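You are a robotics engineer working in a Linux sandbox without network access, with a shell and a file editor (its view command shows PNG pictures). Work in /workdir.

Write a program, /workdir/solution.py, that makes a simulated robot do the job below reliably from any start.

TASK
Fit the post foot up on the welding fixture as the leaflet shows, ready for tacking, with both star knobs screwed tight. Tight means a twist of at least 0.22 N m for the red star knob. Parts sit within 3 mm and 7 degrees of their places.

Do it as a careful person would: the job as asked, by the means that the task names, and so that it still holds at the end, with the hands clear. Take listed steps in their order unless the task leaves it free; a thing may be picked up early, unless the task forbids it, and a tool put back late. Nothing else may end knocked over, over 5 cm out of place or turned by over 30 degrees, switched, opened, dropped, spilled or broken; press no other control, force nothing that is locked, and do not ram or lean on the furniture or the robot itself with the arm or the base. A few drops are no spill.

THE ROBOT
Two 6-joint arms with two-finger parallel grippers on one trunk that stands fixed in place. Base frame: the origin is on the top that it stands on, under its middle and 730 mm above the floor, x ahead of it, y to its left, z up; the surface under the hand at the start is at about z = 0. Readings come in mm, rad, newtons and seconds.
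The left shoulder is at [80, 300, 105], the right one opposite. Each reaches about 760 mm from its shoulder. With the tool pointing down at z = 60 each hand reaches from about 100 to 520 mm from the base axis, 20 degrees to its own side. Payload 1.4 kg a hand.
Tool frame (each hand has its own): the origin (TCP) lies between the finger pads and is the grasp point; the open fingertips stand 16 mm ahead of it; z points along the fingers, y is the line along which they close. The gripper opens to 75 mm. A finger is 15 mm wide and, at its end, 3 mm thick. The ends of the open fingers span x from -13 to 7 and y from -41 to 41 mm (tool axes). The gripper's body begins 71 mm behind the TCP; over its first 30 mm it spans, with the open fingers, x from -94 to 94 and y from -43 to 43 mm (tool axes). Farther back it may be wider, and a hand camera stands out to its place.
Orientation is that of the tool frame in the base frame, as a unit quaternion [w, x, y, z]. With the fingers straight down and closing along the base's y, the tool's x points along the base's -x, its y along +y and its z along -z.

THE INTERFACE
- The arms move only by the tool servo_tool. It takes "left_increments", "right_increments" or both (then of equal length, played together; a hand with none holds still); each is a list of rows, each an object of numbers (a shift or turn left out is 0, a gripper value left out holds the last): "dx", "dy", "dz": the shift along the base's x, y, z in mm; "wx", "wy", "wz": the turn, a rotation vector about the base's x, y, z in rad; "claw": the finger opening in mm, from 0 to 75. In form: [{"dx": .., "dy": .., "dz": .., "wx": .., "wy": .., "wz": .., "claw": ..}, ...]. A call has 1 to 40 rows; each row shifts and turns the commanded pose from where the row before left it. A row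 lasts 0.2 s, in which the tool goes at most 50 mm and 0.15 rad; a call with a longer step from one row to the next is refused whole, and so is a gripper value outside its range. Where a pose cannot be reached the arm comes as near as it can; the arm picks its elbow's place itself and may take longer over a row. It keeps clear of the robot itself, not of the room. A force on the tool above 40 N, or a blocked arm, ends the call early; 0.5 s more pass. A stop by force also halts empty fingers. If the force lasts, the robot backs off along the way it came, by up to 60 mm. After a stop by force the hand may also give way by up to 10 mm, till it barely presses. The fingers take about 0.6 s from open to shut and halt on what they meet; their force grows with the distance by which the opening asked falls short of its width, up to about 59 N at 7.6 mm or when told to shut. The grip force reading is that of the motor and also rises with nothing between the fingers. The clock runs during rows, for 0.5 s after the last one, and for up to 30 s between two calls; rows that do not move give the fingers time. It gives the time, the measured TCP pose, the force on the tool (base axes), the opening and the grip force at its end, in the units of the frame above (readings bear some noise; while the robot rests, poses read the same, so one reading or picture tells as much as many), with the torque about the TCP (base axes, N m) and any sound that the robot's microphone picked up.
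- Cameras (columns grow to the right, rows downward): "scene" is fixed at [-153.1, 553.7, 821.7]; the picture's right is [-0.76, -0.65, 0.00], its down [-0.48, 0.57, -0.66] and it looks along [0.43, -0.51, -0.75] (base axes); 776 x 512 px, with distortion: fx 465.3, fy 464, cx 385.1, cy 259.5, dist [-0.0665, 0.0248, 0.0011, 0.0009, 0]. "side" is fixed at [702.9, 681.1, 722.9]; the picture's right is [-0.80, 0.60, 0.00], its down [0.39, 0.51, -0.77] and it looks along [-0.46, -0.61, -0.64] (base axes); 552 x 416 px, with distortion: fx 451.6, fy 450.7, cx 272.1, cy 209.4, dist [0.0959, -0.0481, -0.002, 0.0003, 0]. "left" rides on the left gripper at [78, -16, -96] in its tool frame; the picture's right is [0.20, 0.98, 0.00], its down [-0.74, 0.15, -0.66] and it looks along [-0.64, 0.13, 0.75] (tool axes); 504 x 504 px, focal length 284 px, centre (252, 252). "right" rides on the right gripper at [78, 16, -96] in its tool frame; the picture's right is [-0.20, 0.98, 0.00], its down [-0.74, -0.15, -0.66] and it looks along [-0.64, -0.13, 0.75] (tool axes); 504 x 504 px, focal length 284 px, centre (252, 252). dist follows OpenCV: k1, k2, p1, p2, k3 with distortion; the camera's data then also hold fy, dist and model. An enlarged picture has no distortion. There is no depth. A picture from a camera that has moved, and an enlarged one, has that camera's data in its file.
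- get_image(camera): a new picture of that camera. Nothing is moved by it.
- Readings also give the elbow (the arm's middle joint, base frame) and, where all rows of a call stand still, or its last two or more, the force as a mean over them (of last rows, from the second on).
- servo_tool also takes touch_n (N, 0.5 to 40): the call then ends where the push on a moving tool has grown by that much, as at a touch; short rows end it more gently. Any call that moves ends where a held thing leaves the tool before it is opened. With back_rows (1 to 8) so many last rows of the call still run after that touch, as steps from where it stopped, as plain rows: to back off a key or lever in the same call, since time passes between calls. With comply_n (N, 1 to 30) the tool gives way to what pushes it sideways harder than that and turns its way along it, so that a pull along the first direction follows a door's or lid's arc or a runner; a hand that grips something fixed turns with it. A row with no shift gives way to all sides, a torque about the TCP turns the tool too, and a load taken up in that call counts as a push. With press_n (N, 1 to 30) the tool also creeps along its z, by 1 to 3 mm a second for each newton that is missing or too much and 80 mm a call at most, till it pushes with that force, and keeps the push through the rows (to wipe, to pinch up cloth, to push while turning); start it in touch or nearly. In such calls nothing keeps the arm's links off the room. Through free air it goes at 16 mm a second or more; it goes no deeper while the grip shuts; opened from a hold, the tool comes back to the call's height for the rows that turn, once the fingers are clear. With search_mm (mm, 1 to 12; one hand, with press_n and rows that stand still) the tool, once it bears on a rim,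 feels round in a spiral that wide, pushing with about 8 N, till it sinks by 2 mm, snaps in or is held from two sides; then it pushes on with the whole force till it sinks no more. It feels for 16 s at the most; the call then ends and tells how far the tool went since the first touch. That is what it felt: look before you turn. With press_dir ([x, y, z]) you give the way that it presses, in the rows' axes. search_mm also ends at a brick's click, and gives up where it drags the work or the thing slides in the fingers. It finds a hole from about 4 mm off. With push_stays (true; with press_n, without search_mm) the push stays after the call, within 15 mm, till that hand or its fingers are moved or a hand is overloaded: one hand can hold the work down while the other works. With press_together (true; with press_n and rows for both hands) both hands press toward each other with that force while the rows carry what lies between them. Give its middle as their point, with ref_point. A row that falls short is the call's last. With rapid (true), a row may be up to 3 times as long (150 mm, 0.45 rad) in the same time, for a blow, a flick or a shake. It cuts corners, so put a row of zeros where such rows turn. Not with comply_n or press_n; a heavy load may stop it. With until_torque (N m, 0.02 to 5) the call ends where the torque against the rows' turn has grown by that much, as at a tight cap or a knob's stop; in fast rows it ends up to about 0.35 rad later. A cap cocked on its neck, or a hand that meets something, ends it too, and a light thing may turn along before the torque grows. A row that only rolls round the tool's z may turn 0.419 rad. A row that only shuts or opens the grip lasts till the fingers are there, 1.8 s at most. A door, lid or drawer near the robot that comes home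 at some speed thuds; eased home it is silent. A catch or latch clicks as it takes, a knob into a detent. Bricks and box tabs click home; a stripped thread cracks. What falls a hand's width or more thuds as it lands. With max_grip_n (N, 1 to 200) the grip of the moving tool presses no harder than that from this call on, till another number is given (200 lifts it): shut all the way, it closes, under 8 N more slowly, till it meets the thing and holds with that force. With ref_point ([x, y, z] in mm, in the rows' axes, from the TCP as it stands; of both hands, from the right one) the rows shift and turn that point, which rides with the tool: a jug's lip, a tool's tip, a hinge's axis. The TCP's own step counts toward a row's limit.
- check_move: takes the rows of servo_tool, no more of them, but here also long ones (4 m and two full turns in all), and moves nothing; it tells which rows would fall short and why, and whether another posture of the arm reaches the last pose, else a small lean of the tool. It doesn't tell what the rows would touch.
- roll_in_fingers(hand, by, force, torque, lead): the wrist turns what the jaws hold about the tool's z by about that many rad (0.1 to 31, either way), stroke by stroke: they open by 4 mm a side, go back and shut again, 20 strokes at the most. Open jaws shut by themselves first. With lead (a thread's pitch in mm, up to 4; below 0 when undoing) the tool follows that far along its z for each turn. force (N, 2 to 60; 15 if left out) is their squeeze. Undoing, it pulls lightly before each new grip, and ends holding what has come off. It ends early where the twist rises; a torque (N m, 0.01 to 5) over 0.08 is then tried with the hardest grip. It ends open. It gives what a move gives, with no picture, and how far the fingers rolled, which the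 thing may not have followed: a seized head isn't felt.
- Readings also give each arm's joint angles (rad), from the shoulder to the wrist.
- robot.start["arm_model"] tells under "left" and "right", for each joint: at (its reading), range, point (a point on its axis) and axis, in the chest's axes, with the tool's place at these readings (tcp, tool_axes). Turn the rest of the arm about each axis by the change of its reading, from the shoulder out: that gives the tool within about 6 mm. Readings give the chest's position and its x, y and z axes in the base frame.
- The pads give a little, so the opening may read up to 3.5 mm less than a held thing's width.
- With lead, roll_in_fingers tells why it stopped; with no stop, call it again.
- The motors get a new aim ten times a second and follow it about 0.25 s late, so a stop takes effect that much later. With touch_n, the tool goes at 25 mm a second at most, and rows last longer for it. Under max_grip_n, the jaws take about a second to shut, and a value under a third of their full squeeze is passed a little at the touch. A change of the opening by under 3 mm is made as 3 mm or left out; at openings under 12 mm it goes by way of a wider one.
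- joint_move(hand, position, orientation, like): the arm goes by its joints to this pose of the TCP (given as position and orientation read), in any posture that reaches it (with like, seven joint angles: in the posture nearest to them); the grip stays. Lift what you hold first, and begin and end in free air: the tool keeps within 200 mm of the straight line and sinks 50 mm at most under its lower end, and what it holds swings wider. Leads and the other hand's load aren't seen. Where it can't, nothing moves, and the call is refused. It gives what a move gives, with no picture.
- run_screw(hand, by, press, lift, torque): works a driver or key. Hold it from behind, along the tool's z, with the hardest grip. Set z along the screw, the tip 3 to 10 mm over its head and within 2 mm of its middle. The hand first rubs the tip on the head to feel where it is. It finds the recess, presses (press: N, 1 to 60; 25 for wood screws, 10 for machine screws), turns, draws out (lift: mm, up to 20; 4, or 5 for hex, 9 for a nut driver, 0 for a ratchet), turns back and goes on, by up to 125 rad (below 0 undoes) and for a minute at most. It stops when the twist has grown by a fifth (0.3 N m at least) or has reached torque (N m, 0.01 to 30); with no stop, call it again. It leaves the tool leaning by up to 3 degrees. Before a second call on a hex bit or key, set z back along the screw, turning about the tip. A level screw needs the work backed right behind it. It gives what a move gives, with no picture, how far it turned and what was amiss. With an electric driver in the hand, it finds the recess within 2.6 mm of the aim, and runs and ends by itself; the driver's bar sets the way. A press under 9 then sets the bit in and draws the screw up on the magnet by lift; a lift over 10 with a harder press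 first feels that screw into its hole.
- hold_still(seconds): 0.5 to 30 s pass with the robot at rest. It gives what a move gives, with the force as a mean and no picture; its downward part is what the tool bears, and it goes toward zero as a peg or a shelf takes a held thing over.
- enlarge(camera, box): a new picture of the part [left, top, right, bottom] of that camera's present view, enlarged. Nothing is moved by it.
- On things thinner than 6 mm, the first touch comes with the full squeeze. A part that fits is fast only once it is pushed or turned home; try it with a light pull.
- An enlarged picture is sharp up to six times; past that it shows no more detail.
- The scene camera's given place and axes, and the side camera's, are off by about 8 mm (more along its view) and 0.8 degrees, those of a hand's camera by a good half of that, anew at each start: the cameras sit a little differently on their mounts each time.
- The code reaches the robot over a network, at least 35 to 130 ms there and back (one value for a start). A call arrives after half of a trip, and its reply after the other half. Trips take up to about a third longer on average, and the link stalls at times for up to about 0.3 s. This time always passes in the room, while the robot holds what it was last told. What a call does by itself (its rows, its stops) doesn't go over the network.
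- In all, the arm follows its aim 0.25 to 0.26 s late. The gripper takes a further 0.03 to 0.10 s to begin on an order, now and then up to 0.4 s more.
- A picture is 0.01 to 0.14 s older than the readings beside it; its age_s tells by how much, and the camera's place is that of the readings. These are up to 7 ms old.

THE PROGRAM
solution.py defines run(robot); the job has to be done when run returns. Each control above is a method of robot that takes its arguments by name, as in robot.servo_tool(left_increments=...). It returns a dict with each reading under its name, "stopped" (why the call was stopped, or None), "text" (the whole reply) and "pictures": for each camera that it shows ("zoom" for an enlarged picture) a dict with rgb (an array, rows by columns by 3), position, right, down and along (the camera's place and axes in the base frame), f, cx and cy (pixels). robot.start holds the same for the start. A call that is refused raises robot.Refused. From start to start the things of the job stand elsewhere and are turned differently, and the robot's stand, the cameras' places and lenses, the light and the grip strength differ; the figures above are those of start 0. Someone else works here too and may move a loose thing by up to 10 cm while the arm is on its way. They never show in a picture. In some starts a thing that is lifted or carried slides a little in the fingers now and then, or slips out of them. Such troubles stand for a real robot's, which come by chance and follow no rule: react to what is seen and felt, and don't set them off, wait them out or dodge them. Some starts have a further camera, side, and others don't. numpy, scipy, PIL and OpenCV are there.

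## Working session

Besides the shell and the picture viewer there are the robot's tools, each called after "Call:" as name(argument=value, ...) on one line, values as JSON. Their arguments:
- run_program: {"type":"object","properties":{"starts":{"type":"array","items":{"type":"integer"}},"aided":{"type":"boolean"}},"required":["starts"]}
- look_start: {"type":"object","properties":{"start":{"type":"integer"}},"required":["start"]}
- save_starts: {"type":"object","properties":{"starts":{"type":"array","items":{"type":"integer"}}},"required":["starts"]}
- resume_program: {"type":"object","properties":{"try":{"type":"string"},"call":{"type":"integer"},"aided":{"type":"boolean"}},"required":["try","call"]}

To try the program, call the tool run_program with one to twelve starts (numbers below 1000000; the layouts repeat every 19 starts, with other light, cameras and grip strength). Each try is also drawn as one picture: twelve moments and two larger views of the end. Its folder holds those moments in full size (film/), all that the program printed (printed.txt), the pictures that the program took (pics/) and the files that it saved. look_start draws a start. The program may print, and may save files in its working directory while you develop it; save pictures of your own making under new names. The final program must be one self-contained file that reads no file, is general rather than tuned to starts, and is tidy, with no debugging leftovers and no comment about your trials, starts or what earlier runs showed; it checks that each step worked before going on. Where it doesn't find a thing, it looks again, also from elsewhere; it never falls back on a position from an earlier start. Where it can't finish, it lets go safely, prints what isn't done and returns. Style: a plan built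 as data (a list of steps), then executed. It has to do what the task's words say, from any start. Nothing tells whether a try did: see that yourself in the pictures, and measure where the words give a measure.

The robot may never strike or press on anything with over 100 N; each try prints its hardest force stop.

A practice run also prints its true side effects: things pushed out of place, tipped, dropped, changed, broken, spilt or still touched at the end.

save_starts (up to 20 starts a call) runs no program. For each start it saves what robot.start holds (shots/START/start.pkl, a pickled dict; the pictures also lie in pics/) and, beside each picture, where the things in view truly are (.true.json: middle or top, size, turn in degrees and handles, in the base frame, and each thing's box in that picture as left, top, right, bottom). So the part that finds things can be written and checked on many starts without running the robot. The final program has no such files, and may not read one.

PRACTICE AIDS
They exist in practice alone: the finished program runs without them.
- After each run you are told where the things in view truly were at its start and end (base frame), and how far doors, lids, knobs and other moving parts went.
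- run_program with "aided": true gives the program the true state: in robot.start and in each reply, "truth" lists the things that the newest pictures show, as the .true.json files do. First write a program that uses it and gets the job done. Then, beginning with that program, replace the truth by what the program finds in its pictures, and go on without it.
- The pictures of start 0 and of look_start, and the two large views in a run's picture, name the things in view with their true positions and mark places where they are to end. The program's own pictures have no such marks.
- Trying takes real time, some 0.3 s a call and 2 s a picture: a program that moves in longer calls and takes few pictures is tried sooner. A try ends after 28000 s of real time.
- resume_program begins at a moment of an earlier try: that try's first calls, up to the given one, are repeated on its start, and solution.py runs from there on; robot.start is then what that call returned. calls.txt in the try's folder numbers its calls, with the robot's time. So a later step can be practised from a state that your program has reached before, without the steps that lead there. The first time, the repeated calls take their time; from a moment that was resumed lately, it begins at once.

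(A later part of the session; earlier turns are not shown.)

```bash
cd /workdir; cat src/g_arm.py
```

```text
# ---------------------------------------------------------------- the arms

GRIP = 40
FOOT = (38, 102, 67)  # half depth, half width and height of the room round an arm's foot that no hand may enter
FELL_SHORT = "fell short of its aim"
ROW_KEYS = ("dx", "dy", "dz", "wx", "wy", "wz")
ERROR_SPREAD = np.r_[[6.] * 3, [1.5 * DEG] * 3, [2 * DEG] * 3, [3 * DEG, 5 * DEG], [4.] * 3, [.4 * DEG] * 3]


@functools.lru_cache(None)
def hand_points(hand, opening):
    """Points all over the hand, and how many margins each has to keep."""
    fingers = fingers_shape(opening, 5.)
    tips = fingers.corners[fingers.corners[:, 2] > 0]
    camera = apply(MOUNTS[hand], list(itertools.product((-13, 13), (-13, 13), (-24, 1))))
    bracket = np.linspace((4, 0, -108), apply(MOUNTS[hand], (0, 0, -18)), 5)
    belly = list(itertools.product((-76, -56, -36, -16), (-24, 0, 24), (-66,)))
    points = np.r_[tips, fingers.samples[:, :3], body_shape(opening).samples[:, :3], belly, camera, bracket]
    points = points[(points[:, 2] > -125) | (points[:, 2] < -190)]
    return points, np.where(points[:, 2] < -25, 2, 1)


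@functools.lru_cache(None)
def hand_hull(hand, opening):
    """The hand's outermost points, those of its camera, and some between them."""
    points = hand_points(hand, opening)[0]
    return np.r_[points[ConvexHull(points).vertices], points[points[:, 0] > 60], points[::11]]


class Arm:
    """One arm. Angles are those of the motors; poses are true ones, by the errors that calibration has found."""

    def __init__(self, robot, hand, world):
        self.robot, self.hand, self.world, self.other = robot, hand, world, None
        self.load = self.grasp = self.meant = self.width = None
        self.set_errors(np.zeros(len(ERROR_SPREAD)))
        self.note(robot.start)
        self.command = self.reading
        self.barred = []
        self.home = joints(hand, pose(shoulder(hand)) @ turn(EZ, 8 * SIDE[hand]) @ shift(190, 0, 190) @ turn(EY, -20) @ DOWN)

    def set_errors(self, errors):
        """The errors are a nudge of the arm's foot, offsets of five joints, and a nudge of the camera."""
        foot = pose(shoulder(self.hand))
        self.errors, self.base = errors, nudge(foot, errors[:6]) @ inv(foot)
        self.offsets, self.mount = np.r_[0, errors[6:11]], nudge(MOUNTS[self.hand], errors[11:])

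    def note(self, reply):
        self.reading = pose(reply[self.hand + "_position"], from_quaternion(reply[self.hand + "_orientation"]))
        self.q, self.opening = joints(self.hand, self.reading), reply[self.hand + "_gripper_width"]
        self.force, self.twist = np.array(reply[self.hand + "_contact_force"]), reply[self.hand + "_moment"][2]
        if self.load:
            self.load.T = self.tool() @ inv(self.grasp)

    def tool(self, q=None):
        return self.base @ forward(self.hand, (self.q if q is None else q) + self.offsets)

    def solve(self, T):
        return joints(self.hand, inv(self.base) @ T) - self.offsets

    def camera_jacobian(self, q):
        """The camera's pose, and its nudge for each of the errors."""
        T, points, axes = chain(self.hand, q + self.offsets)
        T = self.base @ T
        camera = T @ self.mount
        points = np.r_[[apply(self.base, shoulder(self.hand))] * 3, apply(self.base, points[1:]), [camera[:3, 3]] * 3]
        axes = np.r_[np.eye(3), axes[1:] @ self.base[:3, :3].T, T[:3, :3].T]
        turns = np.c_[cross(axes, camera[:3, 3] - points), axes]
        return camera, np.r_[np.eye(3, 6), turns[:8], np.c_[T[:3, :3].T, np.zeros((3, 3))], turns[8:]].T

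    def rods(self, q=None):
        """The foot, upper arm, forearm and wrist, and the hand lengthwise and across."""
        T, p, _ = chain(self.hand, self.q if q is None else q)
        p = apply(self.base, np.concatenate([p[..., :5, :], apply(T, [(0, 0, -25), (-70, 0, -85), (70, 0, -100)])], -2))
        return [Rod(p[..., i, :], p[..., i + 1, :], radius) for i, radius in ((0, 49), (1, 36), (2, 44), (3, 40), (4, 50), (6, 45))]

    def blockers(self, margin=2.):
        T, opening = self.tool(), round(self.opening)
        return [(fingers_shape(opening), T, margin), (body_shape(opening), T, margin)] + [
            (rod, SAME, margin + 5) for rod in self.rods()[:3]]

    def clearance(self, q, opening, others, extra=None):
        """For each of a stack of postures, by how much the arm keeps clear of itself and the feet, and of the other arm's rods."""
        hull, rods = hand_hull(self.hand, round(opening)), self.rods(q)
        true = apply(self.tool(q), hull if extra is None else np.r_[hull, extra[::len(extra) // 20 + 1]])
        both = np.concatenate([true, apply(self.base @ forward(self.hand, q), hull)], 1)
        links = np.concatenate([np.linspace(rod.a, rod.b, 4, axis=1)[:, 1:] for rod in rods[1:4]], 1)
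        apart = [np.minimum(rod.distance(true).min(1), rod.distance(links).min(1) - 40) - margin
                 for rod, margin in zip(others, (12, 40, 40, 35, 40, 40))]
        feet = (np.abs(np.abs(both) - shoulder("left")) - FOOT).max(2).min(1)
        return np.min([rod.distance(both).min(1) for rod in rods[:2]] + [feet], 0), np.min(apart, 0)

    def room(self, q, opening, relief, others=None, extra=None, spare=8):
        """For each of a stack of postures, the margins that the arm keeps: 0 is too few, 3 is all.
        The other arm is at home unless its rods are given."""
        points, needed = hand_points(self.hand, round(opening))
        if extra is not None:
            points, needed = np.r_[points, extra], np.r_[needed, np.ones(len(extra), int)]
        kept = relief.room(apply(self.tool(q).astype(np.float32), points.astype(np.float32)))
        near = np.minimum(*self.clearance(q, opening, others or self.other.rods(self.other.home), extra))
        links = np.concatenate([np.linspace(rod.a, rod.b, 5, axis=1)[:, 1:] for rod in self.rods(q)[1:4]], 1)
        clear = (kept >= needed).all(1) & (links[..., 2] > relief.height(links, 1 + (spare > 0)) + 35).all(1)
        return np.minimum(kept.min(1), np.digitize(near - spare, (0, 6, 12))) * clear

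    def strain(self, *postures):
        """The cost of postures by their nearness to the joints' stops and to where the arm could not get."""
        margin = np.min([slack(q) for q in postures], 0)
        barred = np.any([np.abs(q - bar).max(-1) < .25 for q in postures for bar in self.barred], 0)
        return np.where(margin > .045, .08 / (np.abs(margin) + .02) + 8 * barred, np.inf)

    def refuges(self, relief):
        """The home posture, and those farther to the arm's own side for which there is room."""
        q = self.home + np.outer([0, 35, 70], [SIDE[self.hand] * DEG, 0, 0, 0, 0, 0])
        return list(q[:1 + int(np.cumprod(self.room(q[1:], 75, relief) == 3).sum())])

    # -------- moving

    def call(self, control, **arguments):
        try:
            reply = getattr(self.robot, control)(**arguments)
        except self.robot.Refused as refusal:
            raise Trouble(f"{control} was refused: {refusal}")
        self.note(reply)
        self.other.note(reply)
        return reply

    def send(self, path, claw=None, **options):
        """Play a row for each posture of the path; why it was stopped, if it was."""
        if not np.isfinite(path).all():
            raise Blocked(self, self.aim, "cannot reach a pose")
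        rows = []
        for target in forward(self.hand, np.array(path)):
            d = gap(self.command, target)
            count = int(max(norm(d[:3]) / 48, norm(d[3:]) / .145) / (3 if options.get("rapid") else 1)) + 1
            step = np.r_[(d[:3] / count).round(1), (d[3:] / count).round(3)]
            for _ in range(count):
                rows.append(dict(zip(ROW_KEYS, step.tolist())))
                self.command = nudge(self.command, step)
        if claw is not None:
            rows[min(len(rows) - 1, 4)]["claw"] = float(np.clip(claw, 0, 75))
        for first in range(0, len(rows), 40):
            reply = self.call("servo_tool", **{self.hand + "_increments": rows[first:first + 40]}, **options)
            stopped = reply["stopped"] or "out of reach" in reply["text"] and FELL_SHORT
            if stopped or first + 40 >= len(rows) and norm(gap(self.command, self.reading)[:3]) > 40:
                note("SHORT", [l[:60] for l in reply["text"].split("\n") if "row" in l and not stopped])
                self.command = self.reading
                return stopped or FELL_SHORT

    @property
    def aim(self):
        return joints(self.hand, self.command)

    def line(self, start, end, step=12.):
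        """Postures along the straight line between two postures, without the first."""
        A = self.tool(start)
        d = gap(A, self.tool(end))
        count = int(max(norm(d[:3]), norm(d[3:]) * 200) / step) + 1
        path = self.solve(np.array([nudge(A, d * (i + 1) / count) for i in range(count)]))
        return list(np.where(slack(path)[:, None] > 0, path, np.linspace(start, end, count + 1)[1:]))

    def friction(self, q):
        """The angles by which friction holds the joints back from their aims."""
        reach = norm(forward(self.hand, q)[:2, 3] - shoulder(self.hand)[:2]) * (1 + .7 * (self.load.kind.mass if self.load else 0))
        return (np.array([5.5, 8, 11, 9, 15, 14.5]) + reach * np.array([0, .036, .022, .014, 0, 0])) / 1000

    def shake(self, q, swings=7):
        """A dying swing round a posture, from just over the joints' friction to under it."""
        swing = self.friction(q) * [1, 1, -1, 1, 1, 1]
        return [q + swing * size * (-1) ** i for i, size in enumerate(np.linspace(1.25, .55, swings)) for _ in range(2)] + [q]

    def dip(self, high, low):
        """Rise to one posture and sink to a lower one, each joint pushed past its friction; the miss."""
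        push = self.friction(high) * np.where(low < high - .004, -1, 1)
        self.follow([high - 1.4 * push] * 3 + list(np.linspace(high, low, 4)[1:] + push))
        return gap(forward(self.hand, low), self.reading)

    def ahead(self, path):
        """The path from its second posture on, with each joint's aim ahead by its friction."""
        return list(path + .8 * self.friction(path[0]) * np.tanh(np.gradient(path, axis=0) / .002))[1:]

    def creep(self, q):
        """Land at a posture, keeping closely to the straight line there."""
        self.follow(self.ahead(np.array([self.aim] + self.line(self.aim, q, 4.))) + [q], landing=True)

    def trace(self, tools, **options):
        """Take the hand closely through poses; why it was stopped, if it was."""
        return self.send(self.ahead(self.solve(np.array(tools))), **options)

    def roll(self, centre, start, end, pace=7, lead=0., **options):
        """Turn the hand about the z of the pose centre from one angle to another, by pace degrees a row."""
        angles = np.linspace(start, end, int(abs(end - start) / pace) + 3)
        return self.trace([centre @ shift(z=lead * (angle - start) / 360) @ turn(EZ, angle) for angle in angles], **options)

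    def sweep(self, centre, opening):
        """The least and the greatest angle to which the hand is free to roll about the z of the pose centre."""
        ends, relief = [], self.world.relief()
        others = self.other.rods(self.other.refuges(relief)[-1])
        for side in (-1, 1):
            q = self.solve(centre @ np.array([turn(EZ, side * angle) for angle in range(5, 250, 5)]))
            free = slack(q) > .06
            free[free] = self.room(q[free], opening, relief, others) > 0 if free.any() else []
            ends.append(5 * side * int(np.argmin(np.r_[free, False])))
        return ends

    def allow_for(self, miss):
        """Take it that the arm will miss its next aims by as much."""
        self.command = nudge(self.command, miss)

    def glide(self, q, step=12., claw=None, landing=False, free=True):
        """Go straight to a posture."""
        if not slack(q) > -.02:
            raise Blocked(self, self.aim, "cannot reach a pose")
        self.follow(self.line(self.aim, q, step), claw, landing, free)

    def follow(self, path, claw=None, landing=False, free=True):
        """A landing ends in a dying shake that frees the joints from their friction.
        What a free hand is then still off is its sag, for which later moves allow."""
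        stopped = self.send(path + self.shake(path[-1]) if landing else path, claw)
        if stopped == FELL_SHORT:
            raise Blocked(self, path[-1], stopped)
        if stopped:
            raise Trouble(f"the {self.hand} arm was {stopped}")
        if landing:
            self.miss = gap(self.command, self.reading)
            self.allow_for(self.miss * free * (1 if norm(self.miss[:3]) > 2.5 else .5))

    def set_claw(self, opening):
        """Work the fingers alone; 0 shuts them on what is between them."""
        self.call("servo_tool", **{self.hand + "_increments": [{"claw": float(min(opening, 75))}, {}]}, max_grip_n=GRIP)

    def settle(self, q, within=1.2, step=12., claw=None):
        for _ in range(4):
            self.glide(q, step, claw, landing=True)
            if norm(self.miss[:3]) < within and norm(self.miss[3:]) < .01 * within:
                return

    def raised(self, q, height):
        """The posture up to that much straight above q; where the reach ends, the shoulder lifts the rest."""
        T = self.tool(q)
        for share in (1, .75, .5, .25, 0):
            above = self.solve(shift(z=height * share) @ T) if share else q.copy()
            if slack(above) > .02 and above[2] > min(q[2] - .1, .8) or not share:
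                above[1] -= height * (1 - share) / max(norm(T[:2, 3] - shoulder(self.hand)[:2]), 150)
                return above

    def route(self, start, goal, opening, tight):
        """A path up, across and down that clears all known things, if there is one.
        A tight one may come as near to the arms as its ends are."""
        relief, others = self.world.relief(), self.other.rods()
        held = apply(inv(self.grasp), self.load.shape.corners) if self.load else None
        spare = min(np.min(self.clearance(np.array([start, goal]), opening, others, held)), 0) - 3 if tight else 6
        points = hand_points(self.hand, round(opening))[0]
        points = points if held is None else np.r_[points, held]
        for up, down in sorted(itertools.product((0, 25, 50, 85, 130, 190), repeat=2), key=sum):
            a, b = self.raised(start, up), self.raised(goal, down)
            dense = np.linspace(a, b, int(np.abs(b - a).max() / .02) + 2)
            placed = apply(self.tool(dense), points)
            travelled = np.linalg.norm(placed[:, 0] - placed[0, 0], axis=1)
            to_go = np.linalg.norm(placed[:, 0] - placed[-1, 0], axis=1)
            needed = np.minimum(np.minimum(travelled, to_go) * .4, 16)
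            above = (placed[..., 2] - np.maximum(relief.height(placed), self.world.unseen)).min(1)
            if (above > needed).all() and slack(dense).min() > min(slack(start), slack(goal), 0) - .01 and self.room(dense, opening, relief, others, held, spare).all():
                break
        else:
            return None
        pace = .1 if self.load else .14
        count = int(1.4 * max(np.abs(b - a).max(), np.abs(b - a)[3:].sum() / 1.5) / pace) + 2
        across = [a + (b - a) * (1 - math.cos(math.pi * (i + 1) / count)) / 2 for i in range(count)]
        return (self.line(start, a, 20.) + [a] if up else []) + across + ([b] + self.line(b, goal, 15.) if down else [])

    def go(self, q, claw=None, landing=False):
        """Go to a posture by a clear path, if need be by way of the home posture."""
        drawn_in = [np.r_[yaw, self.home[1:]] for yaw in (self.aim[0], q[0])]
        for tight, stops in itertools.product((False, True), ([q], [self.home, q], drawn_in + [q])):
            legs = [self.route(a, b, claw or self.opening, tight) for a, b in zip([self.aim] + stops, stops)]
            if all(legs):
                return self.follow(sum(legs, []), claw, landing)
        raise Blocked(self, q, "has no clear path")

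    def travel(self, q, claw=None, landing=False):
        """Go to a posture; the other arm draws back as far as is needed."""
        if not slack(q) > -.02:
            raise Blocked(self, self.aim, "cannot reach a pose")
        for spare in (25, 90):
            with contextlib.suppress(Blocked):
                self.other.make_way(np.r_[np.linspace(self.raised(self.aim, 60), self.raised(q, 60), 12)[2:], [q]], spare)
                return self.go(q, claw, landing)
        self.go(q, claw, landing)

    def make_way(self, way, spare=25):
        """Draw back, unless the hand is loaded, until the other arm has so much to spare in the postures of its way."""
        places = [self.aim] + self.refuges(self.world.relief()) * (not self.load)
        best = np.argmax([min(self.other.clearance(way, 75, self.rods(q))[1].min(), spare) for q in places])
        if np.abs(places[best] - self.aim).max() > .1:
            self.go(places[best], claw=75)

    def withdraw(self):
        if np.abs(self.aim - self.home)[1:].max() > .1 or (self.aim - self.home)[0] * SIDE[self.hand] < -.1:
            self.travel(self.home, claw=None if self.load else 75)

    # -------- looking

    def watch(self, points):
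        """Go where the camera shows these points past the other hand, unless it does so already."""
        point, screens = points.mean(0), self.other.blockers(0.)
        turns = np.array(list(itertools.product(np.array([-20, 0, 25, 50]) * SIDE[self.hand], [0], [0], range(-30, 11, 10),
                                                range(-60, 61, 10), range(-110, 111, 10))))
        q = np.r_[[self.aim], self.home + turns * DEG]
        tools = self.tool(q)
        sight = unit(apply(np.linalg.inv(tools @ self.mount), [point])[:, 0])
        cost = np.linalg.norm(sight - unit([0, -.42, 1]), axis=1) + np.abs(q - self.home) @ [.06, .1, .1, .11, .17, .03]
        cost += np.maximum(210 - np.linalg.norm(tools[:, :2, 3] - point[:2], axis=1), 0) / 120 + 9 * (slack(q) < .1)
        cost[0] -= .2
        best = np.argsort(cost)[:400]
        q, cost, others = q[best], cost[best], self.other.rods()
        cost += np.maximum(40 - self.clearance(q, 75, others)[1], 0) / 30 + 9 * (self.room(q, 75, self.world.relief(), others) < 3)
        best = np.argsort(cost)[:100]
        for i in best:
            eye = (self.tool(q[i]) @ self.mount)[:3, 3]
            cost[i] += np.any([shape.hides(apply(inv(T), points), apply(inv(T), eye)) for shape, T, _ in screens], 0).mean()
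        best = q[best[cost[best].argmin()]]
        if np.abs(best - self.aim).max() > .01:
            with contextlib.suppress(Blocked):
                self.go(best, claw=75)

    def look(self, point=None, span=None):
        """A picture from this hand; given a point, enlarged to show a span of so many millimetres round it."""
        camera = self.tool() @ self.mount
        local = apply(inv(camera), point) if point is not None else None
        half = 252 if local is None else int(np.clip(142 * span / max(local[2], 1), 45, 252))
        if half > 235:
            reply = self.robot.get_image(camera=self.hand)
        else:
            u, v = np.clip(local[:2] / local[2] * 284 + 252, half, 504 - half).astype(int).tolist()
            reply = self.robot.enlarge(camera=self.hand, box=[u - half, v - half, u + half, v + half])
        view = View(next(iter(reply["pictures"].values())))
        view.arm, view.q, view.opening, view.T = self, self.q, self.opening, camera
        view.other_q, view.other_opening = self.other.q, self.other.opening
        view.hands = view.blockers = self.blockers() + self.other.blockers(3.)
        return view
```

```bash
cd /workdir; cat src/h_survey.py
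```

```text
# ---------------------------------------------------------------- calibration and survey

RINGS = np.array([(-30, -30, 0), (30, -30, 0), (30, 30, 0), (-30, 30, 0), (0, -60, 0), (0, 60, 0)], float)
LANDMARKS = [(FIXTURE, SAME), (FURNITURE, SAME)]
CAMERA_NOISE = spread(.45, .14)


def lever(offset):
    """Turns a nudge of one pose into the same motion as a nudge of a pose that far from it."""
    A = np.eye(6)
    A[:3, 3:] = np.cross(np.eye(3), offset).T
    return A


def resect(view, points, uv, start, covariance):
    """The pose near start that brings the points to those pixels, and its covariance."""
    T, prior = start, np.linalg.inv(covariance)
    for _ in range(4):
        here = view.pixels(apply(T, points)).ravel()
        J = np.array([view.pixels(apply(nudge(T, d), points)).ravel() - here for d in np.eye(6) * 1e-4]).T * 1e4
        H = J.T @ J + prior
        T = nudge(T, np.linalg.solve(H, J.T @ (uv.ravel() - here) + prior @ gap(T, start)))
    return T, np.linalg.inv(H)


def find_rings(view):
    """The fixture as fitted from its white and yellow rings on, if the picture shows them."""
    x, y = np.meshgrid(np.arange(60, 620, 1.5), np.arange(-520, 520, 1.5), indexing="ij")
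    grey = cv2.cvtColor(view.rgb, cv2.COLOR_RGB2GRAY).astype(np.float32)
    flat = np.sqrt(sample(grey, view.pixels(np.dstack([x, y, np.full(x.shape, DECK)]))))
    on, off = (np.sort([np.roll(flat, tuple((offset / 1.5).round().astype(int)), (0, 1))
                        for offset in circle(radius, sides=10)], 0) for radius in (6.8, 13))
    ringed = on[1] - np.maximum(flat, off[-2])
    peaks = np.argwhere((ringed > .5) & (ringed == cv2.dilate(ringed, np.ones((11, 11)))))
    peaks = tuple(peaks[np.argsort(-ringed[tuple(peaks.T)])[:16]].T)
    model, spots, found = RINGS @ [1, 1j, 0], x[peaks] + 1j * y[peaks], []
    for (a, b), (i, j) in itertools.product(itertools.combinations(spots, 2), itertools.permutations(range(4), 2)):
        factor = (b - a) / (model[j] - model[i])
        if abs(abs(factor) - 1) < .22 and factor.real > .5:
            centre = a - factor * model[i]
            misses = np.abs(centre + factor * model[:, None] - spots)
            near = misses.min(1) < 8
            if near.sum() >= 5:
                found.append((np.minimum(misses.min(1), 8).sum(), centre, factor, near, spots[misses.argmin(1)[near]]))
    if not found:
        return Fit(SAME)
    _, centre, factor, near, spots = min(found, key=lambda entry: entry[0])
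    uv = view.pixels(np.c_[spots.real, spots.imag, np.full(len(spots), DECK)])
    T = shift(centre.real, centre.imag, DECK) @ turn(EZ, np.angle(factor, deg=True))
    T, covariance = resect(view, RINGS[near], uv, T, spread([40, 40, 25], 3.5))
    rough = locate([view], LANDMARKS[:1], T, 2 * covariance + spread(.7, .2), tries=5)
    return refine([view], LANDMARKS, rough.T, rough.T, 2 * covariance, (4, 3))


class Calibration:
    """Finds both arms' errors and the fixture's place from pictures of the fixture and of the fingers."""

    def __init__(self, arms, world):
        self.arms, self.world, self.first = arms, world, world.fixture
        self.sightings, self.count = [], len(ERROR_SPREAD)
        self.prior = np.diag(1 / np.r_[ERROR_SPREAD, ERROR_SPREAD, 40, 40, .2] ** 2)
        self.x, self.covariance = np.zeros(len(self.prior)), np.linalg.inv(self.prior)

    def jacobian(self, arm, q):
        """The camera's pose, and its nudge against the fixture for each unknown."""
        camera, own = arm.camera_jacobian(q)
        J, first = np.zeros((6, len(self.x))), self.arms.index(arm) * self.count
        J[:, first:first + self.count] = own
        J[:, -3:] = -lever(camera[:3, 3] - self.world.fixture[:3, 3])[:, [0, 1, 5]]
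        return camera, J

    def doubt(self, arm, q):
        J = self.jacobian(arm, q)[1]
        return J @ self.covariance @ J.T + CAMERA_NOISE

    def add(self, view):
        """Learn from this picture, if it shows the fixture or its furniture well."""
        F = self.world.fixture
        A = lever(F[:3, 3] - view.eye)
        doubt = A @ self.doubt(view.arm, view.q) @ A.T
        fit = find_rings(view) if np.trace(doubt[:2, :2]) > 20 else Fit(F)
        if fit.share < .6 and np.trace(doubt[:2, :2]) < 200:
            fit = locate([view], LANDMARKS, F, 2 * doubt)
        if fit.share < .6 or fit.length < 450:
            return False
        information = A.T @ fit.information @ A
        self.sightings.append((view.arm, view.q, inv(fit.T) @ view.T,
                               np.linalg.solve(np.eye(6) + information @ CAMERA_NOISE, information)))
        self.solve()
        return True

    def solve(self):
        for _ in range(3):
            H, g = self.prior.copy(), -self.prior @ self.x
            for arm, q, camera, information in self.sightings:
                modelled, J = self.jacobian(arm, q)
                miss = gap(modelled, self.world.fixture @ camera)
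                weight = 1 if len(self.sightings) < 12 else min(1, 25 / (miss @ information @ miss + 1e-9)) ** .5
                H, g = H + weight * J.T @ information @ J, g + weight * J.T @ information @ miss
            self.covariance = np.linalg.inv(H)
            self.x = self.x + self.covariance @ g
            self.world.set_fixture(nudge(self.first, np.r_[self.x[-3:-1], 0, 0, 0, self.x[-1]]))
            for i, arm in enumerate(self.arms):
                arm.set_errors(self.x[i * self.count:(i + 1) * self.count])


def lookouts():
    """High postures from which a hand's camera looks down on the table."""
    planar = []
    for radius, tilt in itertools.product((150, 220, 300, 370), (0, 14)):
        column = joints("left", np.array([shift(60 + radius, 300, z) @ turn(EY, -tilt) @ DOWN for z in range(180, 110, -5)]))
        planar += list(column[slack(column) > .1][:1, 1:4])
    wrists = [(0, 0)] + [(side * s, roll * s) for s in (1, -1) for side, roll in ((0, 45), (0, 90), (-25, 80), (-45, 90), (20, 80))]
    return np.array([[yaw * DEG, *bends, side * DEG, roll * DEG] for bends in planar for yaw in range(-105, 106, 15)
                     for side, roll in wrists])


def in_sight(cameras, points, farthest=420):
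    """For each camera pose and point, whether the point shows above the fingers, large and not too slantwise."""
    offsets = (points - cameras[:, None, :3, 3]).astype(np.float32)
    local, distance = offsets @ cameras[:, :3, :3].astype(np.float32), np.linalg.norm(offsets, axis=-1)
    across, down = local[..., 0] / local[..., 2], local[..., 1] / local[..., 2]
    inside = (local[..., 2] > 0) & (np.abs(across) < .8) & (down > -.8) & (down < -.08)
    return inside & (distance < farthest) & (-offsets[..., 2] > .55 * distance)


class Survey:
    """Chooses and takes the pictures that calibrate the arms and show the table."""

    def __init__(self, arms, world):
        self.arms, self.world, self.views, self.calibration = arms, world, [], None
        self.lookouts = lookouts()

    def free_lookouts(self, arm, floor=105):
        """The lookouts at which the hand is clear of all known things and above any loose part."""
        q = self.lookouts
        points = apply(arm.tool(q), hand_points(arm.hand, 75)[0][::3])
        clear = (points[..., 2] > np.maximum(self.world.relief().height(points) + 30, floor)).all(1)
        clear &= (points[..., 1] * SIDE[arm.hand] > -120).all(1) & (q[:, 0] * SIDE[arm.hand] > -80 * DEG)
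        return q[clear][arm.room(q[clear], 75, self.world.relief(), spare=2) == 3]

    def take(self, choices, point=None, span=None):
        """Pictures from those of the chosen (arm, posture) pairs that can be got to."""
        views = []
        for arm, q in choices:
            with contextlib.suppress(Blocked):
                arm.other.withdraw()
            with contextlib.suppress(Blocked):
                arm.travel(q, claw=75, landing=True)
                views.append(arm.look(point, span))
        return views

    def find_fixture(self):
        for (yaw, radius), arm in itertools.product(((-42, 190), (-15, 190), (-60, 215), (-35, 250)), self.arms):
            T = pose(shoulder(arm.hand)) @ turn(EZ, yaw * SIDE[arm.hand]) @ shift(radius, 0, 150) @ DOWN
            for view in self.take([(arm, arm.solve(T))]):
                fit = find_rings(view)
                if fit.share > .6:
                    self.world.set_fixture(shift(*fit.T[:2, 3], DECK) @ turn(EZ, rotvec(fit.T[:3, :3])[2] / DEG))
                    self.calibration = Calibration(self.arms, self.world)
                    self.learn(view)
                    return
        raise Trouble("the fixture was not found")

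    def calibrate(self, arm, count=7):
        """Look at the rings first, then at the landmarks from the postures that teach the most."""
        calibration, F, q = self.calibration, self.world.fixture, self.free_lookouts(arm)
        cameras = arm.tool(q) @ arm.mount
        marks = apply(F, np.r_[FIXTURE.samples[::25, :3], FURNITURE.samples[::25, :3]])
        shown = in_sight(cameras, marks).mean(1)
        slant = unit(cameras[:, :3, 3] - F[:3, 3])[:, 2]
        ringed = in_sight(cameras, apply(F, 1.7 * RINGS), 600).mean(1) + slant
        fresh = np.ones(len(q), bool)
        for _ in range(2 * count):
            learned = sum(sighting[0] is arm for sighting in calibration.sightings)
            if learned == count:
                return
            merit = np.where(fresh, ringed if learned < 3 else shown, -1)
            choices = np.argsort(-merit)[:(1, 15, 15, 120)[min(learned, 3)]]
            best = max(choices, key=lambda i: np.linalg.slogdet(calibration.doubt(arm, q[i]))[1])
            fresh &= np.abs(q - q[best]).max(1) > .3
            self.learn(*self.take([(arm, q[best])]))
        raise Trouble(f"the {arm.hand} arm could not be calibrated")

    def cover(self, points, times=2, known=()):
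        """New pictures, so that with the known ones each point of the table is seen that many times."""
        choices = [(arm, q) for arm in self.arms for q in self.free_lookouts(arm)]
        cameras = np.array([arm.tool(q) @ arm.mount for arm, q in choices])
        shown = in_sight(cameras, points)
        needed = times - sum(in_sight(view.T[None], points)[0].astype(int) for view in known) + np.zeros(len(points), int)
        chosen = []
        while True:
            gains = shown @ np.maximum(needed, 0).astype(np.float32)
            best = int(np.argmax(gains))
            if gains[best] < max(1, len(points) / 70):
                break
            chosen.append(choices[best])
            needed = needed - shown[best]
            shown[np.linalg.norm(cameras[:, :3, 3] - cameras[best, :3, 3], axis=1) < 60] = False
        chosen.sort(key=lambda choice: (choice[0].hand, choice[1][0] * SIDE[choice[0].hand]))
        return self.take(chosen)

    def learn(self, *views):
        """Keep the pictures, calibrate with them and give all kept ones their new camera poses."""
        for view in views:
            self.views.append(view)
            self.calibration.add(view)
        for view in self.views:
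            view.T = view.arm.tool(view.q) @ view.arm.mount

    def table(self, step=25.):
        points, usable = table_grid(self.world, step)
        return points[usable]

    def explore(self):
        """Calibrate the arms and find the fixture, the leaflet and the parts."""
        world = self.world
        self.find_fixture()
        guess = world.add(leaflet_shape(720), world.fixture @ shift(190, -20, -DECK), name="leaflet")
        for arm in self.arms:
            self.calibrate(arm)
        self.learn(*self.cover(self.table(), 2, self.views))
        world.things.remove(guess)
        world.add(LEAFLET, find_leaflet(self.views, world).T, name="leaflet")
        self.learn(*self.cover(self.table(), 2, self.views))
        missing = find_racked(self.views, world)
        if not find_loose(self.views, world, missing + LOOSE, self.close_ups):
            world.unseen = 60.
        self.views.clear()

    def close_ups(self, point, span, count=2):
        """Enlarged pictures of one place from different sides."""
        choices = [(arm, q) for arm in self.arms for q in self.free_lookouts(arm)]
        cameras = np.array([arm.tool(q) @ arm.mount for arm, q in choices])
        around = point + np.c_[circle(span / 3, sides=6), np.zeros(6)]
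        sights, views = unit(cameras[:, :3, 3] - point), []
        worth = in_sight(cameras, around, 520).mean(1) ** 2 * (1.2 - np.abs(sights[:, 2] - .85)) ** 2
        for _ in range(count):
            best = int(np.argmax(worth))
            if worth[best] > .1:
                views += self.take([choices[best]], point, span)
            worth *= np.clip(np.linalg.norm(sights - sights[best], axis=1) * 1.6, 0, 1)
        return views

    def search(self, kind, near=None):
        """Look for a part round a place, then farther and farther from it."""
        points, views = self.table(), []
        for radius in (999, 999) if near is None else (130, 260, 999):
            area = points if near is None else points[np.linalg.norm((points - near)[:, :2], axis=1) < radius]
            views += self.cover(area, 2 if near is not None or not views else 4, views)
            if not find_loose(views, self.world, [kind], self.close_ups, near):
                return self.world.things[-1]
        raise Trouble(f"no {kind.name} was found")
```

```bash
cd /workdir; cat src/i_find.py
```

```text
# ---------------------------------------------------------------- finding the parts

RACKED = [(SOLE, shift(115, -255, -10)), (CROWN, shift(115, -395, -10))] + [
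    (kind, shift(x, y, z)) for x in (-33, 23) for kind, y, z in ((CHEEK, -265, -6), (WEB, -343, -18), (GUSSET, -414, -6))]
LOOSE = [KNOB, KNOB, STRAP, STRAP, POST, POST, PIN, PIN, PIPE, BAR, BAR]
SURE, LIKELY = .55, .45


def best_views(views, point, count):
    """The views that show the point largest, from different sides."""
    around = point + np.r_[np.c_[circle(12, sides=6), np.full(6, 6)], [[0, 0, 12]]]
    worth = np.array([view.sees(around).mean() * view.scale(point) for view in views])
    sights, chosen = unit([view.eye - point for view in views]), []
    while len(chosen) < count and worth.max() > .3:
        best = int(np.argmax(worth))
        chosen.append(views[best])
        worth *= np.clip(np.linalg.norm(sights - sights[best], axis=1) * 1.5, .4, 1)
        worth[best] = 0
    return chosen


def evidence(view, colour, world):
    """For each pixel, whether it shows an unknown thing of that colour (None is grey), and whether it can tell."""
    if view.bare is None:
        view.bare = ~view.hidden(view.hands)
    fitted = [thing for thing in world.things if thing.step]
    unlike = [thing for thing in fitted if not colour or thing.kind.colour != colour and (thing.kind, colour) != (KNOB, YELLOW)]
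    screens = [(thing.shape, thing.T, 14. if thing.shape is LEAFLET else 2.) for thing in world.things if thing not in world.cell[:2] + unlike]
    tells = view.bare & ~view.hidden(screens)
    if colour:
        return view.coloured(colour) & tells, tells
    gx, gy = view.slopes()
    known = sum(view.coloured(c).astype(np.uint8) for c in (GREEN, YELLOW, BLUE, RED))
    view.blockers = view.hands
    outline = Outline(view, [(thing.shape, thing.T) for thing in world.cell[:2] + fitted], SAME, 9999)
    if len(outline.points):
        known[tuple(outline.project(SAME)[0].round().astype(int).T[::-1])] = 1
    zoom = view.f / 284
    energy = dot(gx, gx) + dot(gy, gy)
    edges = (energy > np.maximum(3, 1.5 * cv2.GaussianBlur(energy, (0, 0), 2))) & tells & (grown(known, 2 + 2 * zoom) == 0)
    return (grown(1 - grown(edges, 10 * zoom), 10 * zoom) == 0) & tells, tells


def grown(mask, radius):
    return (cv2.distanceTransform((mask == 0).astype(np.uint8), cv2.DIST_L2, 5) <= radius).astype(np.uint8)


def table_grid(world, step):
    """Points over the table, 9 mm above the furniture and the fitted parts, and which of them a hand can get to."""
    x, y = np.meshgrid(np.arange(-40, 680, step), np.arange(-760, 800, step), indexing="ij")
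    points = np.dstack([x, y, np.zeros(x.shape)])
    free = Relief([thing for thing in world.things if not thing.kind]).ground(points) < 31
    points[..., 2] = Relief([thing for thing in world.things if not thing.kind or thing.step]).ground(points) + 9
    local = apply(inv(world.fixture), points)
    reach = np.min([np.linalg.norm(points[..., :2] - shoulder(hand)[:2], axis=2) for hand in SIDE], 0)
    free |= (np.abs(local[..., :2]) < 110).all(-1)
    return points, (np.abs(local[..., 1]) < 605) & (local[..., 0] > -365) & free & (reach < 620) & (reach > 55)


def suspects(views, colour, world):
    """Patches of the table where most views show an unknown thing of that colour, the largest first."""
    points, usable = table_grid(world, 3.)
    votes, voters = np.zeros((2, usable.sum()))
    for view in views:
        shown, tells = view.odd = evidence(view, colour, world)
        uv = view.pixels(points[usable])
        weight = np.minimum(view.f / np.linalg.norm(points[usable] - view.eye, axis=1), 1.5) ** 2
        votes += weight * sample(shown.astype(np.float32), uv)
        voters += weight * sample(tells.astype(np.float32), uv)
    marked = np.zeros(usable.shape, np.uint8)
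    marked[usable] = votes > .55 * voters + .12
    count, labels = cv2.connectedComponents(cv2.morphologyEx(marked, cv2.MORPH_CLOSE, np.ones((3, 3))))
    patches = [points[labels == label] for label in range(1, count)]
    return sorted((patch for patch in patches if len(patch) >= 6), key=len, reverse=True)


def backing(views, kind, T):
    """How much of a part at this pose lies on what the views show as unknown."""
    points, votes, voters = apply(T, kind.core), 0, 0
    for view in views:
        uv = view.pixels(points[view.sees(points)])
        votes, voters = (total + sample(mask.astype(np.float32), uv).sum() for total, mask in zip((votes, voters), view.odd))
    return votes / (voters + .1 * len(points))


def rate(views, kind, fit, world):
    """Give a fit its merit: edges found, lying on something unknown, borne by something and not inside it."""
    middle, core, skin = (apply(fit.T, points) for points in (kind.shape.middle, kind.core, kind.skin))
    near = [thing for thing in world.things if norm(thing.middle - middle) < thing.shape.radius + kind.shape.radius + 20]
    inside, touch = (np.min([points[:, 2]] + [thing.shape.distance(apply(inv(thing.T), points)) for thing in near], 0)
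                     for points in (core, skin))
    fit.merit = (fit.share + .08 * math.log(fit.length / sum(view.scale(middle) for view in views) / 135 + .01)
                 + .5 * min(backing(views, kind, fit.T) - .8, 0) - .006 * fit.surprise - 1.2 * np.mean(inside < -1)
                 - .04 * max(touch.min() - 4, -skin[:, 2].min() - 3, 0))
    return fit


def best_shift(views, kind, T, spots):
    """The score and pose of the best of the level shifts of T."""
    nudges = np.c_[spots, np.zeros((len(spots), 4))]
    score = sum(Outline(view, [(kind.shape, SAME)], T, 70).scores(T, nudges, 2.2 * view.scale(T[:3, 3])) for view in views)
    return score.max(), nudge(T, nudges[np.argmax(score)])


def guesses(views, kind, rest, place, spots):
    """For each turn of a part that rests so on a level, the score and pose of its best shift from the place."""
    repeats = len(kind.symmetries) if abs(rest[2, 2]) > .99 else 1
    for yaw in range(0, 360 // repeats, 15 if kind.shape.radius < 50 else 8):
        T = turn(EZ, yaw) @ rest
        yield best_shift(views, kind, pose(place - apply(T, kind.shape.middle) * [1, 1, 0]) @ T, spots)


def top(scored, count):
    return sorted(scored, key=lambda pair: -pair[0])[:count]


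def floors(patch):
    """The middle of the patch on each of the levels that a thing may rest on there."""
    levels = np.unique((np.percentile(patch[:, 2] - 9, [10, 80]) / 8).round() * 8)
    return [np.r_[patch.mean(0)[:2], level] for level in levels]


def identify(views, kind, patch, world):
    """The pose in which a part of this kind, resting on the patch, best fits the views."""
    views, doubt, fits = best_views(views, patch.mean(0), 4), spread(2.5, [5, 5, 6]), []
    spots = np.unique((patch[:, None, :2] + circle(4, sides=4) - patch.mean(0)[:2]).reshape(-1, 2) // 3.5, axis=0) * 3.5 + 1.75
    for place, rest in itertools.product(floors(patch), kind.rests) if views else ():
        for _, T in top(guesses(views[:3], kind, rest, place, spots[::len(spots) // 250 + 1]), 3):
            fits.append(rate(views, kind, settle_on(views, kind, T, doubt), world))
    for fit in sorted(fits, key=lambda fit: -fit.merit)[:2]:
        T = best_shift(views[:3], kind, fit.T, disc(.7 * kind.shape.radius, 2.))[1]
        if norm(gap(fit.T, T)) > 3:
            fits.append(rate(views, kind, settle_on(views, kind, T, doubt), world))
    return max(fits, key=lambda fit: fit.merit, default=Fit(SAME))


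def disc(radius, step):
    """A grid of level shifts within the radius."""
    spots = np.array(list(itertools.product(np.arange(-radius, radius, step), repeat=2)))
    return spots[np.linalg.norm(spots, axis=1) < radius]


def examine(views, kind, patch, world, rests):
    """The pose of a part at the patch that best fits enlarged pictures, each of which may be a little off."""
    spots, fits = disc(.6 * kind.shape.radius + 22, 3.), []
    for first in views[:2]:
        sight, first.blockers = align(EZ, unit(first.eye - patch.mean(0))), []
        scored = [pair for place, rest in itertools.product(floors(patch), rests)
                  for pair in top(guesses([first], kind, rest, place, spots), 12 // len(rests) + 1)]
        world.unveil(views)
        alone = [settle_on([first], kind, T, spread([2.5, 2.5, 8], 8, sight), 2) for _, T in top(scored, 10)]
        for _, fit in top([(rate([first], kind, fit, world).merit, fit) for fit in alone], 3):
            each = [fit if view is first else settle_on([view], kind, fit.T, spread([2, 2, 6], 2, sight)) for view in views]
            middles = [apply(one.T, kind.shape.middle) for one in each]
            weights = [(one.length + 1) * (np.eye(3) - .96 * np.outer(*[unit(view.eye - middles[0])] * 2)) for one, view in zip(each, views)]
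            middle = np.linalg.solve(sum(weights), sum(weight @ point for weight, point in zip(weights, middles)))
            agreed = Fit(pose(middle - apply(fit.T, kind.shape.middle)) @ fit.T, np.mean([one.share for one in each]), sum(one.length for one in each))
            agreed.surprise = sum(one.surprise for one in each if one is not fit)
            fits.append(rate(views, kind, agreed, world))
    return max(fits, key=lambda fit: fit.merit)


def settle_on(views, kind, T, doubt, tries=3):
    """Fit a part near the pose T; its doubt is about its middle, and a round part keeps its turn."""
    middle = pose(kind.shape.middle)
    if kind.round:
        keep = np.eye(6) - .98 * np.outer(*[np.r_[0, 0, 0, T[:3, 2]]] * 2)
        doubt = keep @ doubt @ keep.T
    fit = locate(views, [(kind.shape, inv(middle))], T @ middle, doubt, tries)
    fit.surprise, fit.T = surprise(fit.T, T @ middle, doubt), fit.T @ inv(middle)
    return fit


def levelled(kind, T, relief, eye):
    """The pose near T, and in line with it from the eye, in which the part rests on a level top; None if it leans."""
    turns = yaws(360) if kind.round else kind.symmetries
    ups = (turns[:, None, :3, :3] @ kind.ups[:, :, None]).reshape(-1, 3) @ T[:3, :3].T
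    up, middle = ups[np.argmax(ups[:, 2])], apply(T, kind.shape.middle)
    level = pose(middle, align(up, EZ)) @ pose(-middle) @ T
    lowest, sight = apply(level, kind.shape.corners)[:, 2].min(), unit(eye - middle)
    height = lowest - relief.ground(middle)
    rests = up[2] > math.cos(9 * DEG) and (abs(height) < 5 or lowest < 0)
    return pose(-height * sight / max(sight[2], .5)) @ level if rests else None


def fit_free(views, kind, fit, relief):
    """The fit of a free part, put level if the views allow that."""
    level = levelled(kind, fit.T, relief, np.mean([view.eye for view in views], 0))
    flat = fit if level is None else settle_on(views, kind, level, spread([2.5, 2.5, .04], [.05, .05, 4]))
    return flat if flat.share > fit.share - .12 else fit


def rest_fits(view, kind, middle, relief):
    """Fits of a part in each of the ways it can rest, at the place where the view shows its middle."""
    ground = relief.ground(middle)
    for rest in kind.rests:
        place = np.r_[view.on_level(view.pixels(middle), ground + apply(rest, kind.shape.middle)[2])[:2], ground]
        for _, T in top(guesses([view], kind, rest, place, disc(14, 2.)), 2):
            yield settle_on([view], kind, T, spread([2.5, 2.5, 1.5], [1.5, 1.5, 5]))


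def find_leaflet(views, world):
    foot = apply(world.fixture, [(240, y, 20 - DECK) for y in range(-330, 331, 30)])
    views = sorted(world.unveil(views), key=lambda view: -view.sees(foot).sum())[:7]
    fits = [locate(views, [(LEAFLET, SAME)], world.fixture @ shift(240, y, -DECK), spread([25, 18, .5], [.2, .6, 4.5]))
            for y in range(-160, 161, 40)]
    return max(fits, key=lambda fit: fit.share * fit.length ** .3)


def find_racked(views, world):
    """Look for the plates in their holders; the kinds of those that are not there."""
    things, missing = [world.add(kind.shape, world.fixture @ place, kind) for kind, place in RACKED], []
    for thing in things:
        doubt = spread([6, 6, 1], [.5, .5, 4]) if thing.kind in (SOLE, CROWN) else spread(1, 1.2)
        fit = settle_on(best_views(world.unveil(views, thing), thing.middle, 4), thing.kind, thing.T, doubt)
        thing.T, thing.depth, thing.merit = fit.T, 12. * (thing.kind not in (SOLE, CROWN)), fit.share
        if fit.share < .4:
            world.things.remove(thing)
            missing.append(thing.kind)
    return missing


def find_loose(views, world, wanted, close_ups, near=None):
    """Look all over the views for parts of the wanted kinds, and closer where in doubt; the kinds not found."""
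    wanted = list(wanted)

    def kinds():
        return [kind for kind in dict.fromkeys(wanted) if kind.colour == colour]

    def best(method, views, patch, *more):
        fits = [(method(world.unveil(views), kind, patch, world, *(getattr(kind, name) for name in more)), kind) for kind in kinds()]
        return max(fits, key=lambda pair: pair[0].merit)

    def accept(views, fit, kind):
        fit = fit_free(views, kind, settle_on(views, kind, fit.T, spread(1.5, 2)), world.relief())
        thing = world.add(kind.shape, fit.T, kind)
        thing.depth = min(max(world.relief(thing).ground(thing.middle) - apply(fit.T, kind.skin)[:, 2].min(), 0), 56)
        wanted.remove(kind)
        note("found", kind.name, thing.middle.round(), thing.T[2, 2].round(2))

    def look_closer(patch):
        closer = close_ups(patch.mean(0), 2 * max(kind.shape.radius for kind in kinds()) + 90)
        for view in closer:
            view.odd = evidence(view, colour, world)
        for rests in ("rests", "tumbles") if closer else ():
            fit, kind = best(examine, closer, patch, rests)
            note("closer", rests, kind.name, patch.mean(0).round(), round(fit.share, 2), round(fit.merit, 2))
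            if fit.merit > (SURE if rests == "rests" else LIKELY):
                accept(closer[:1], fit, kind)
                break
        keep(closer, [(kind.shape, fit.T)] if closer else [], patch=patch)

    for colour in dict.fromkeys(kind.colour for kind in sorted(wanted, key=lambda kind: not kind.colour)):
        patches, doubtful = suspects(views, colour, world), []
        patches.sort(key=lambda patch: (norm(patch.mean(0) - near) + 20 if near is not None else 1 + (patch[0, 0] < 30)) / len(patch) ** .3)
        patches = patches[:14]
        while patches and kinds():
            patch = patches.pop(0)
            fit, kind = best(identify, views, patch)
            note("patch", len(patch), patch.mean(0).round(), kind.name.split()[-1], round(fit.merit, 2))
            if fit.merit > (.5 if colour else .7):
                accept(best_views(world.unveil(views), apply(fit.T, kind.shape.middle), 3), fit, kind)
            elif fit.merit > (.3 if colour else .5):
                look_closer(patch)
            else:
                doubtful.append((fit.merit, patch))
            rest = patch[world.things[-1].shape.distance(apply(inv(world.things[-1].T), patch)) > 12]
            patches += [rest] * (20 < len(rest) < len(patch))
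        below = [] if near is None else [(.25, np.r_[near[:2], world.relief().ground(near) + 9][None])]
        for _, patch in top(doubtful + below, 5):
            if kinds():
                look_closer(patch)
    return wanted
```

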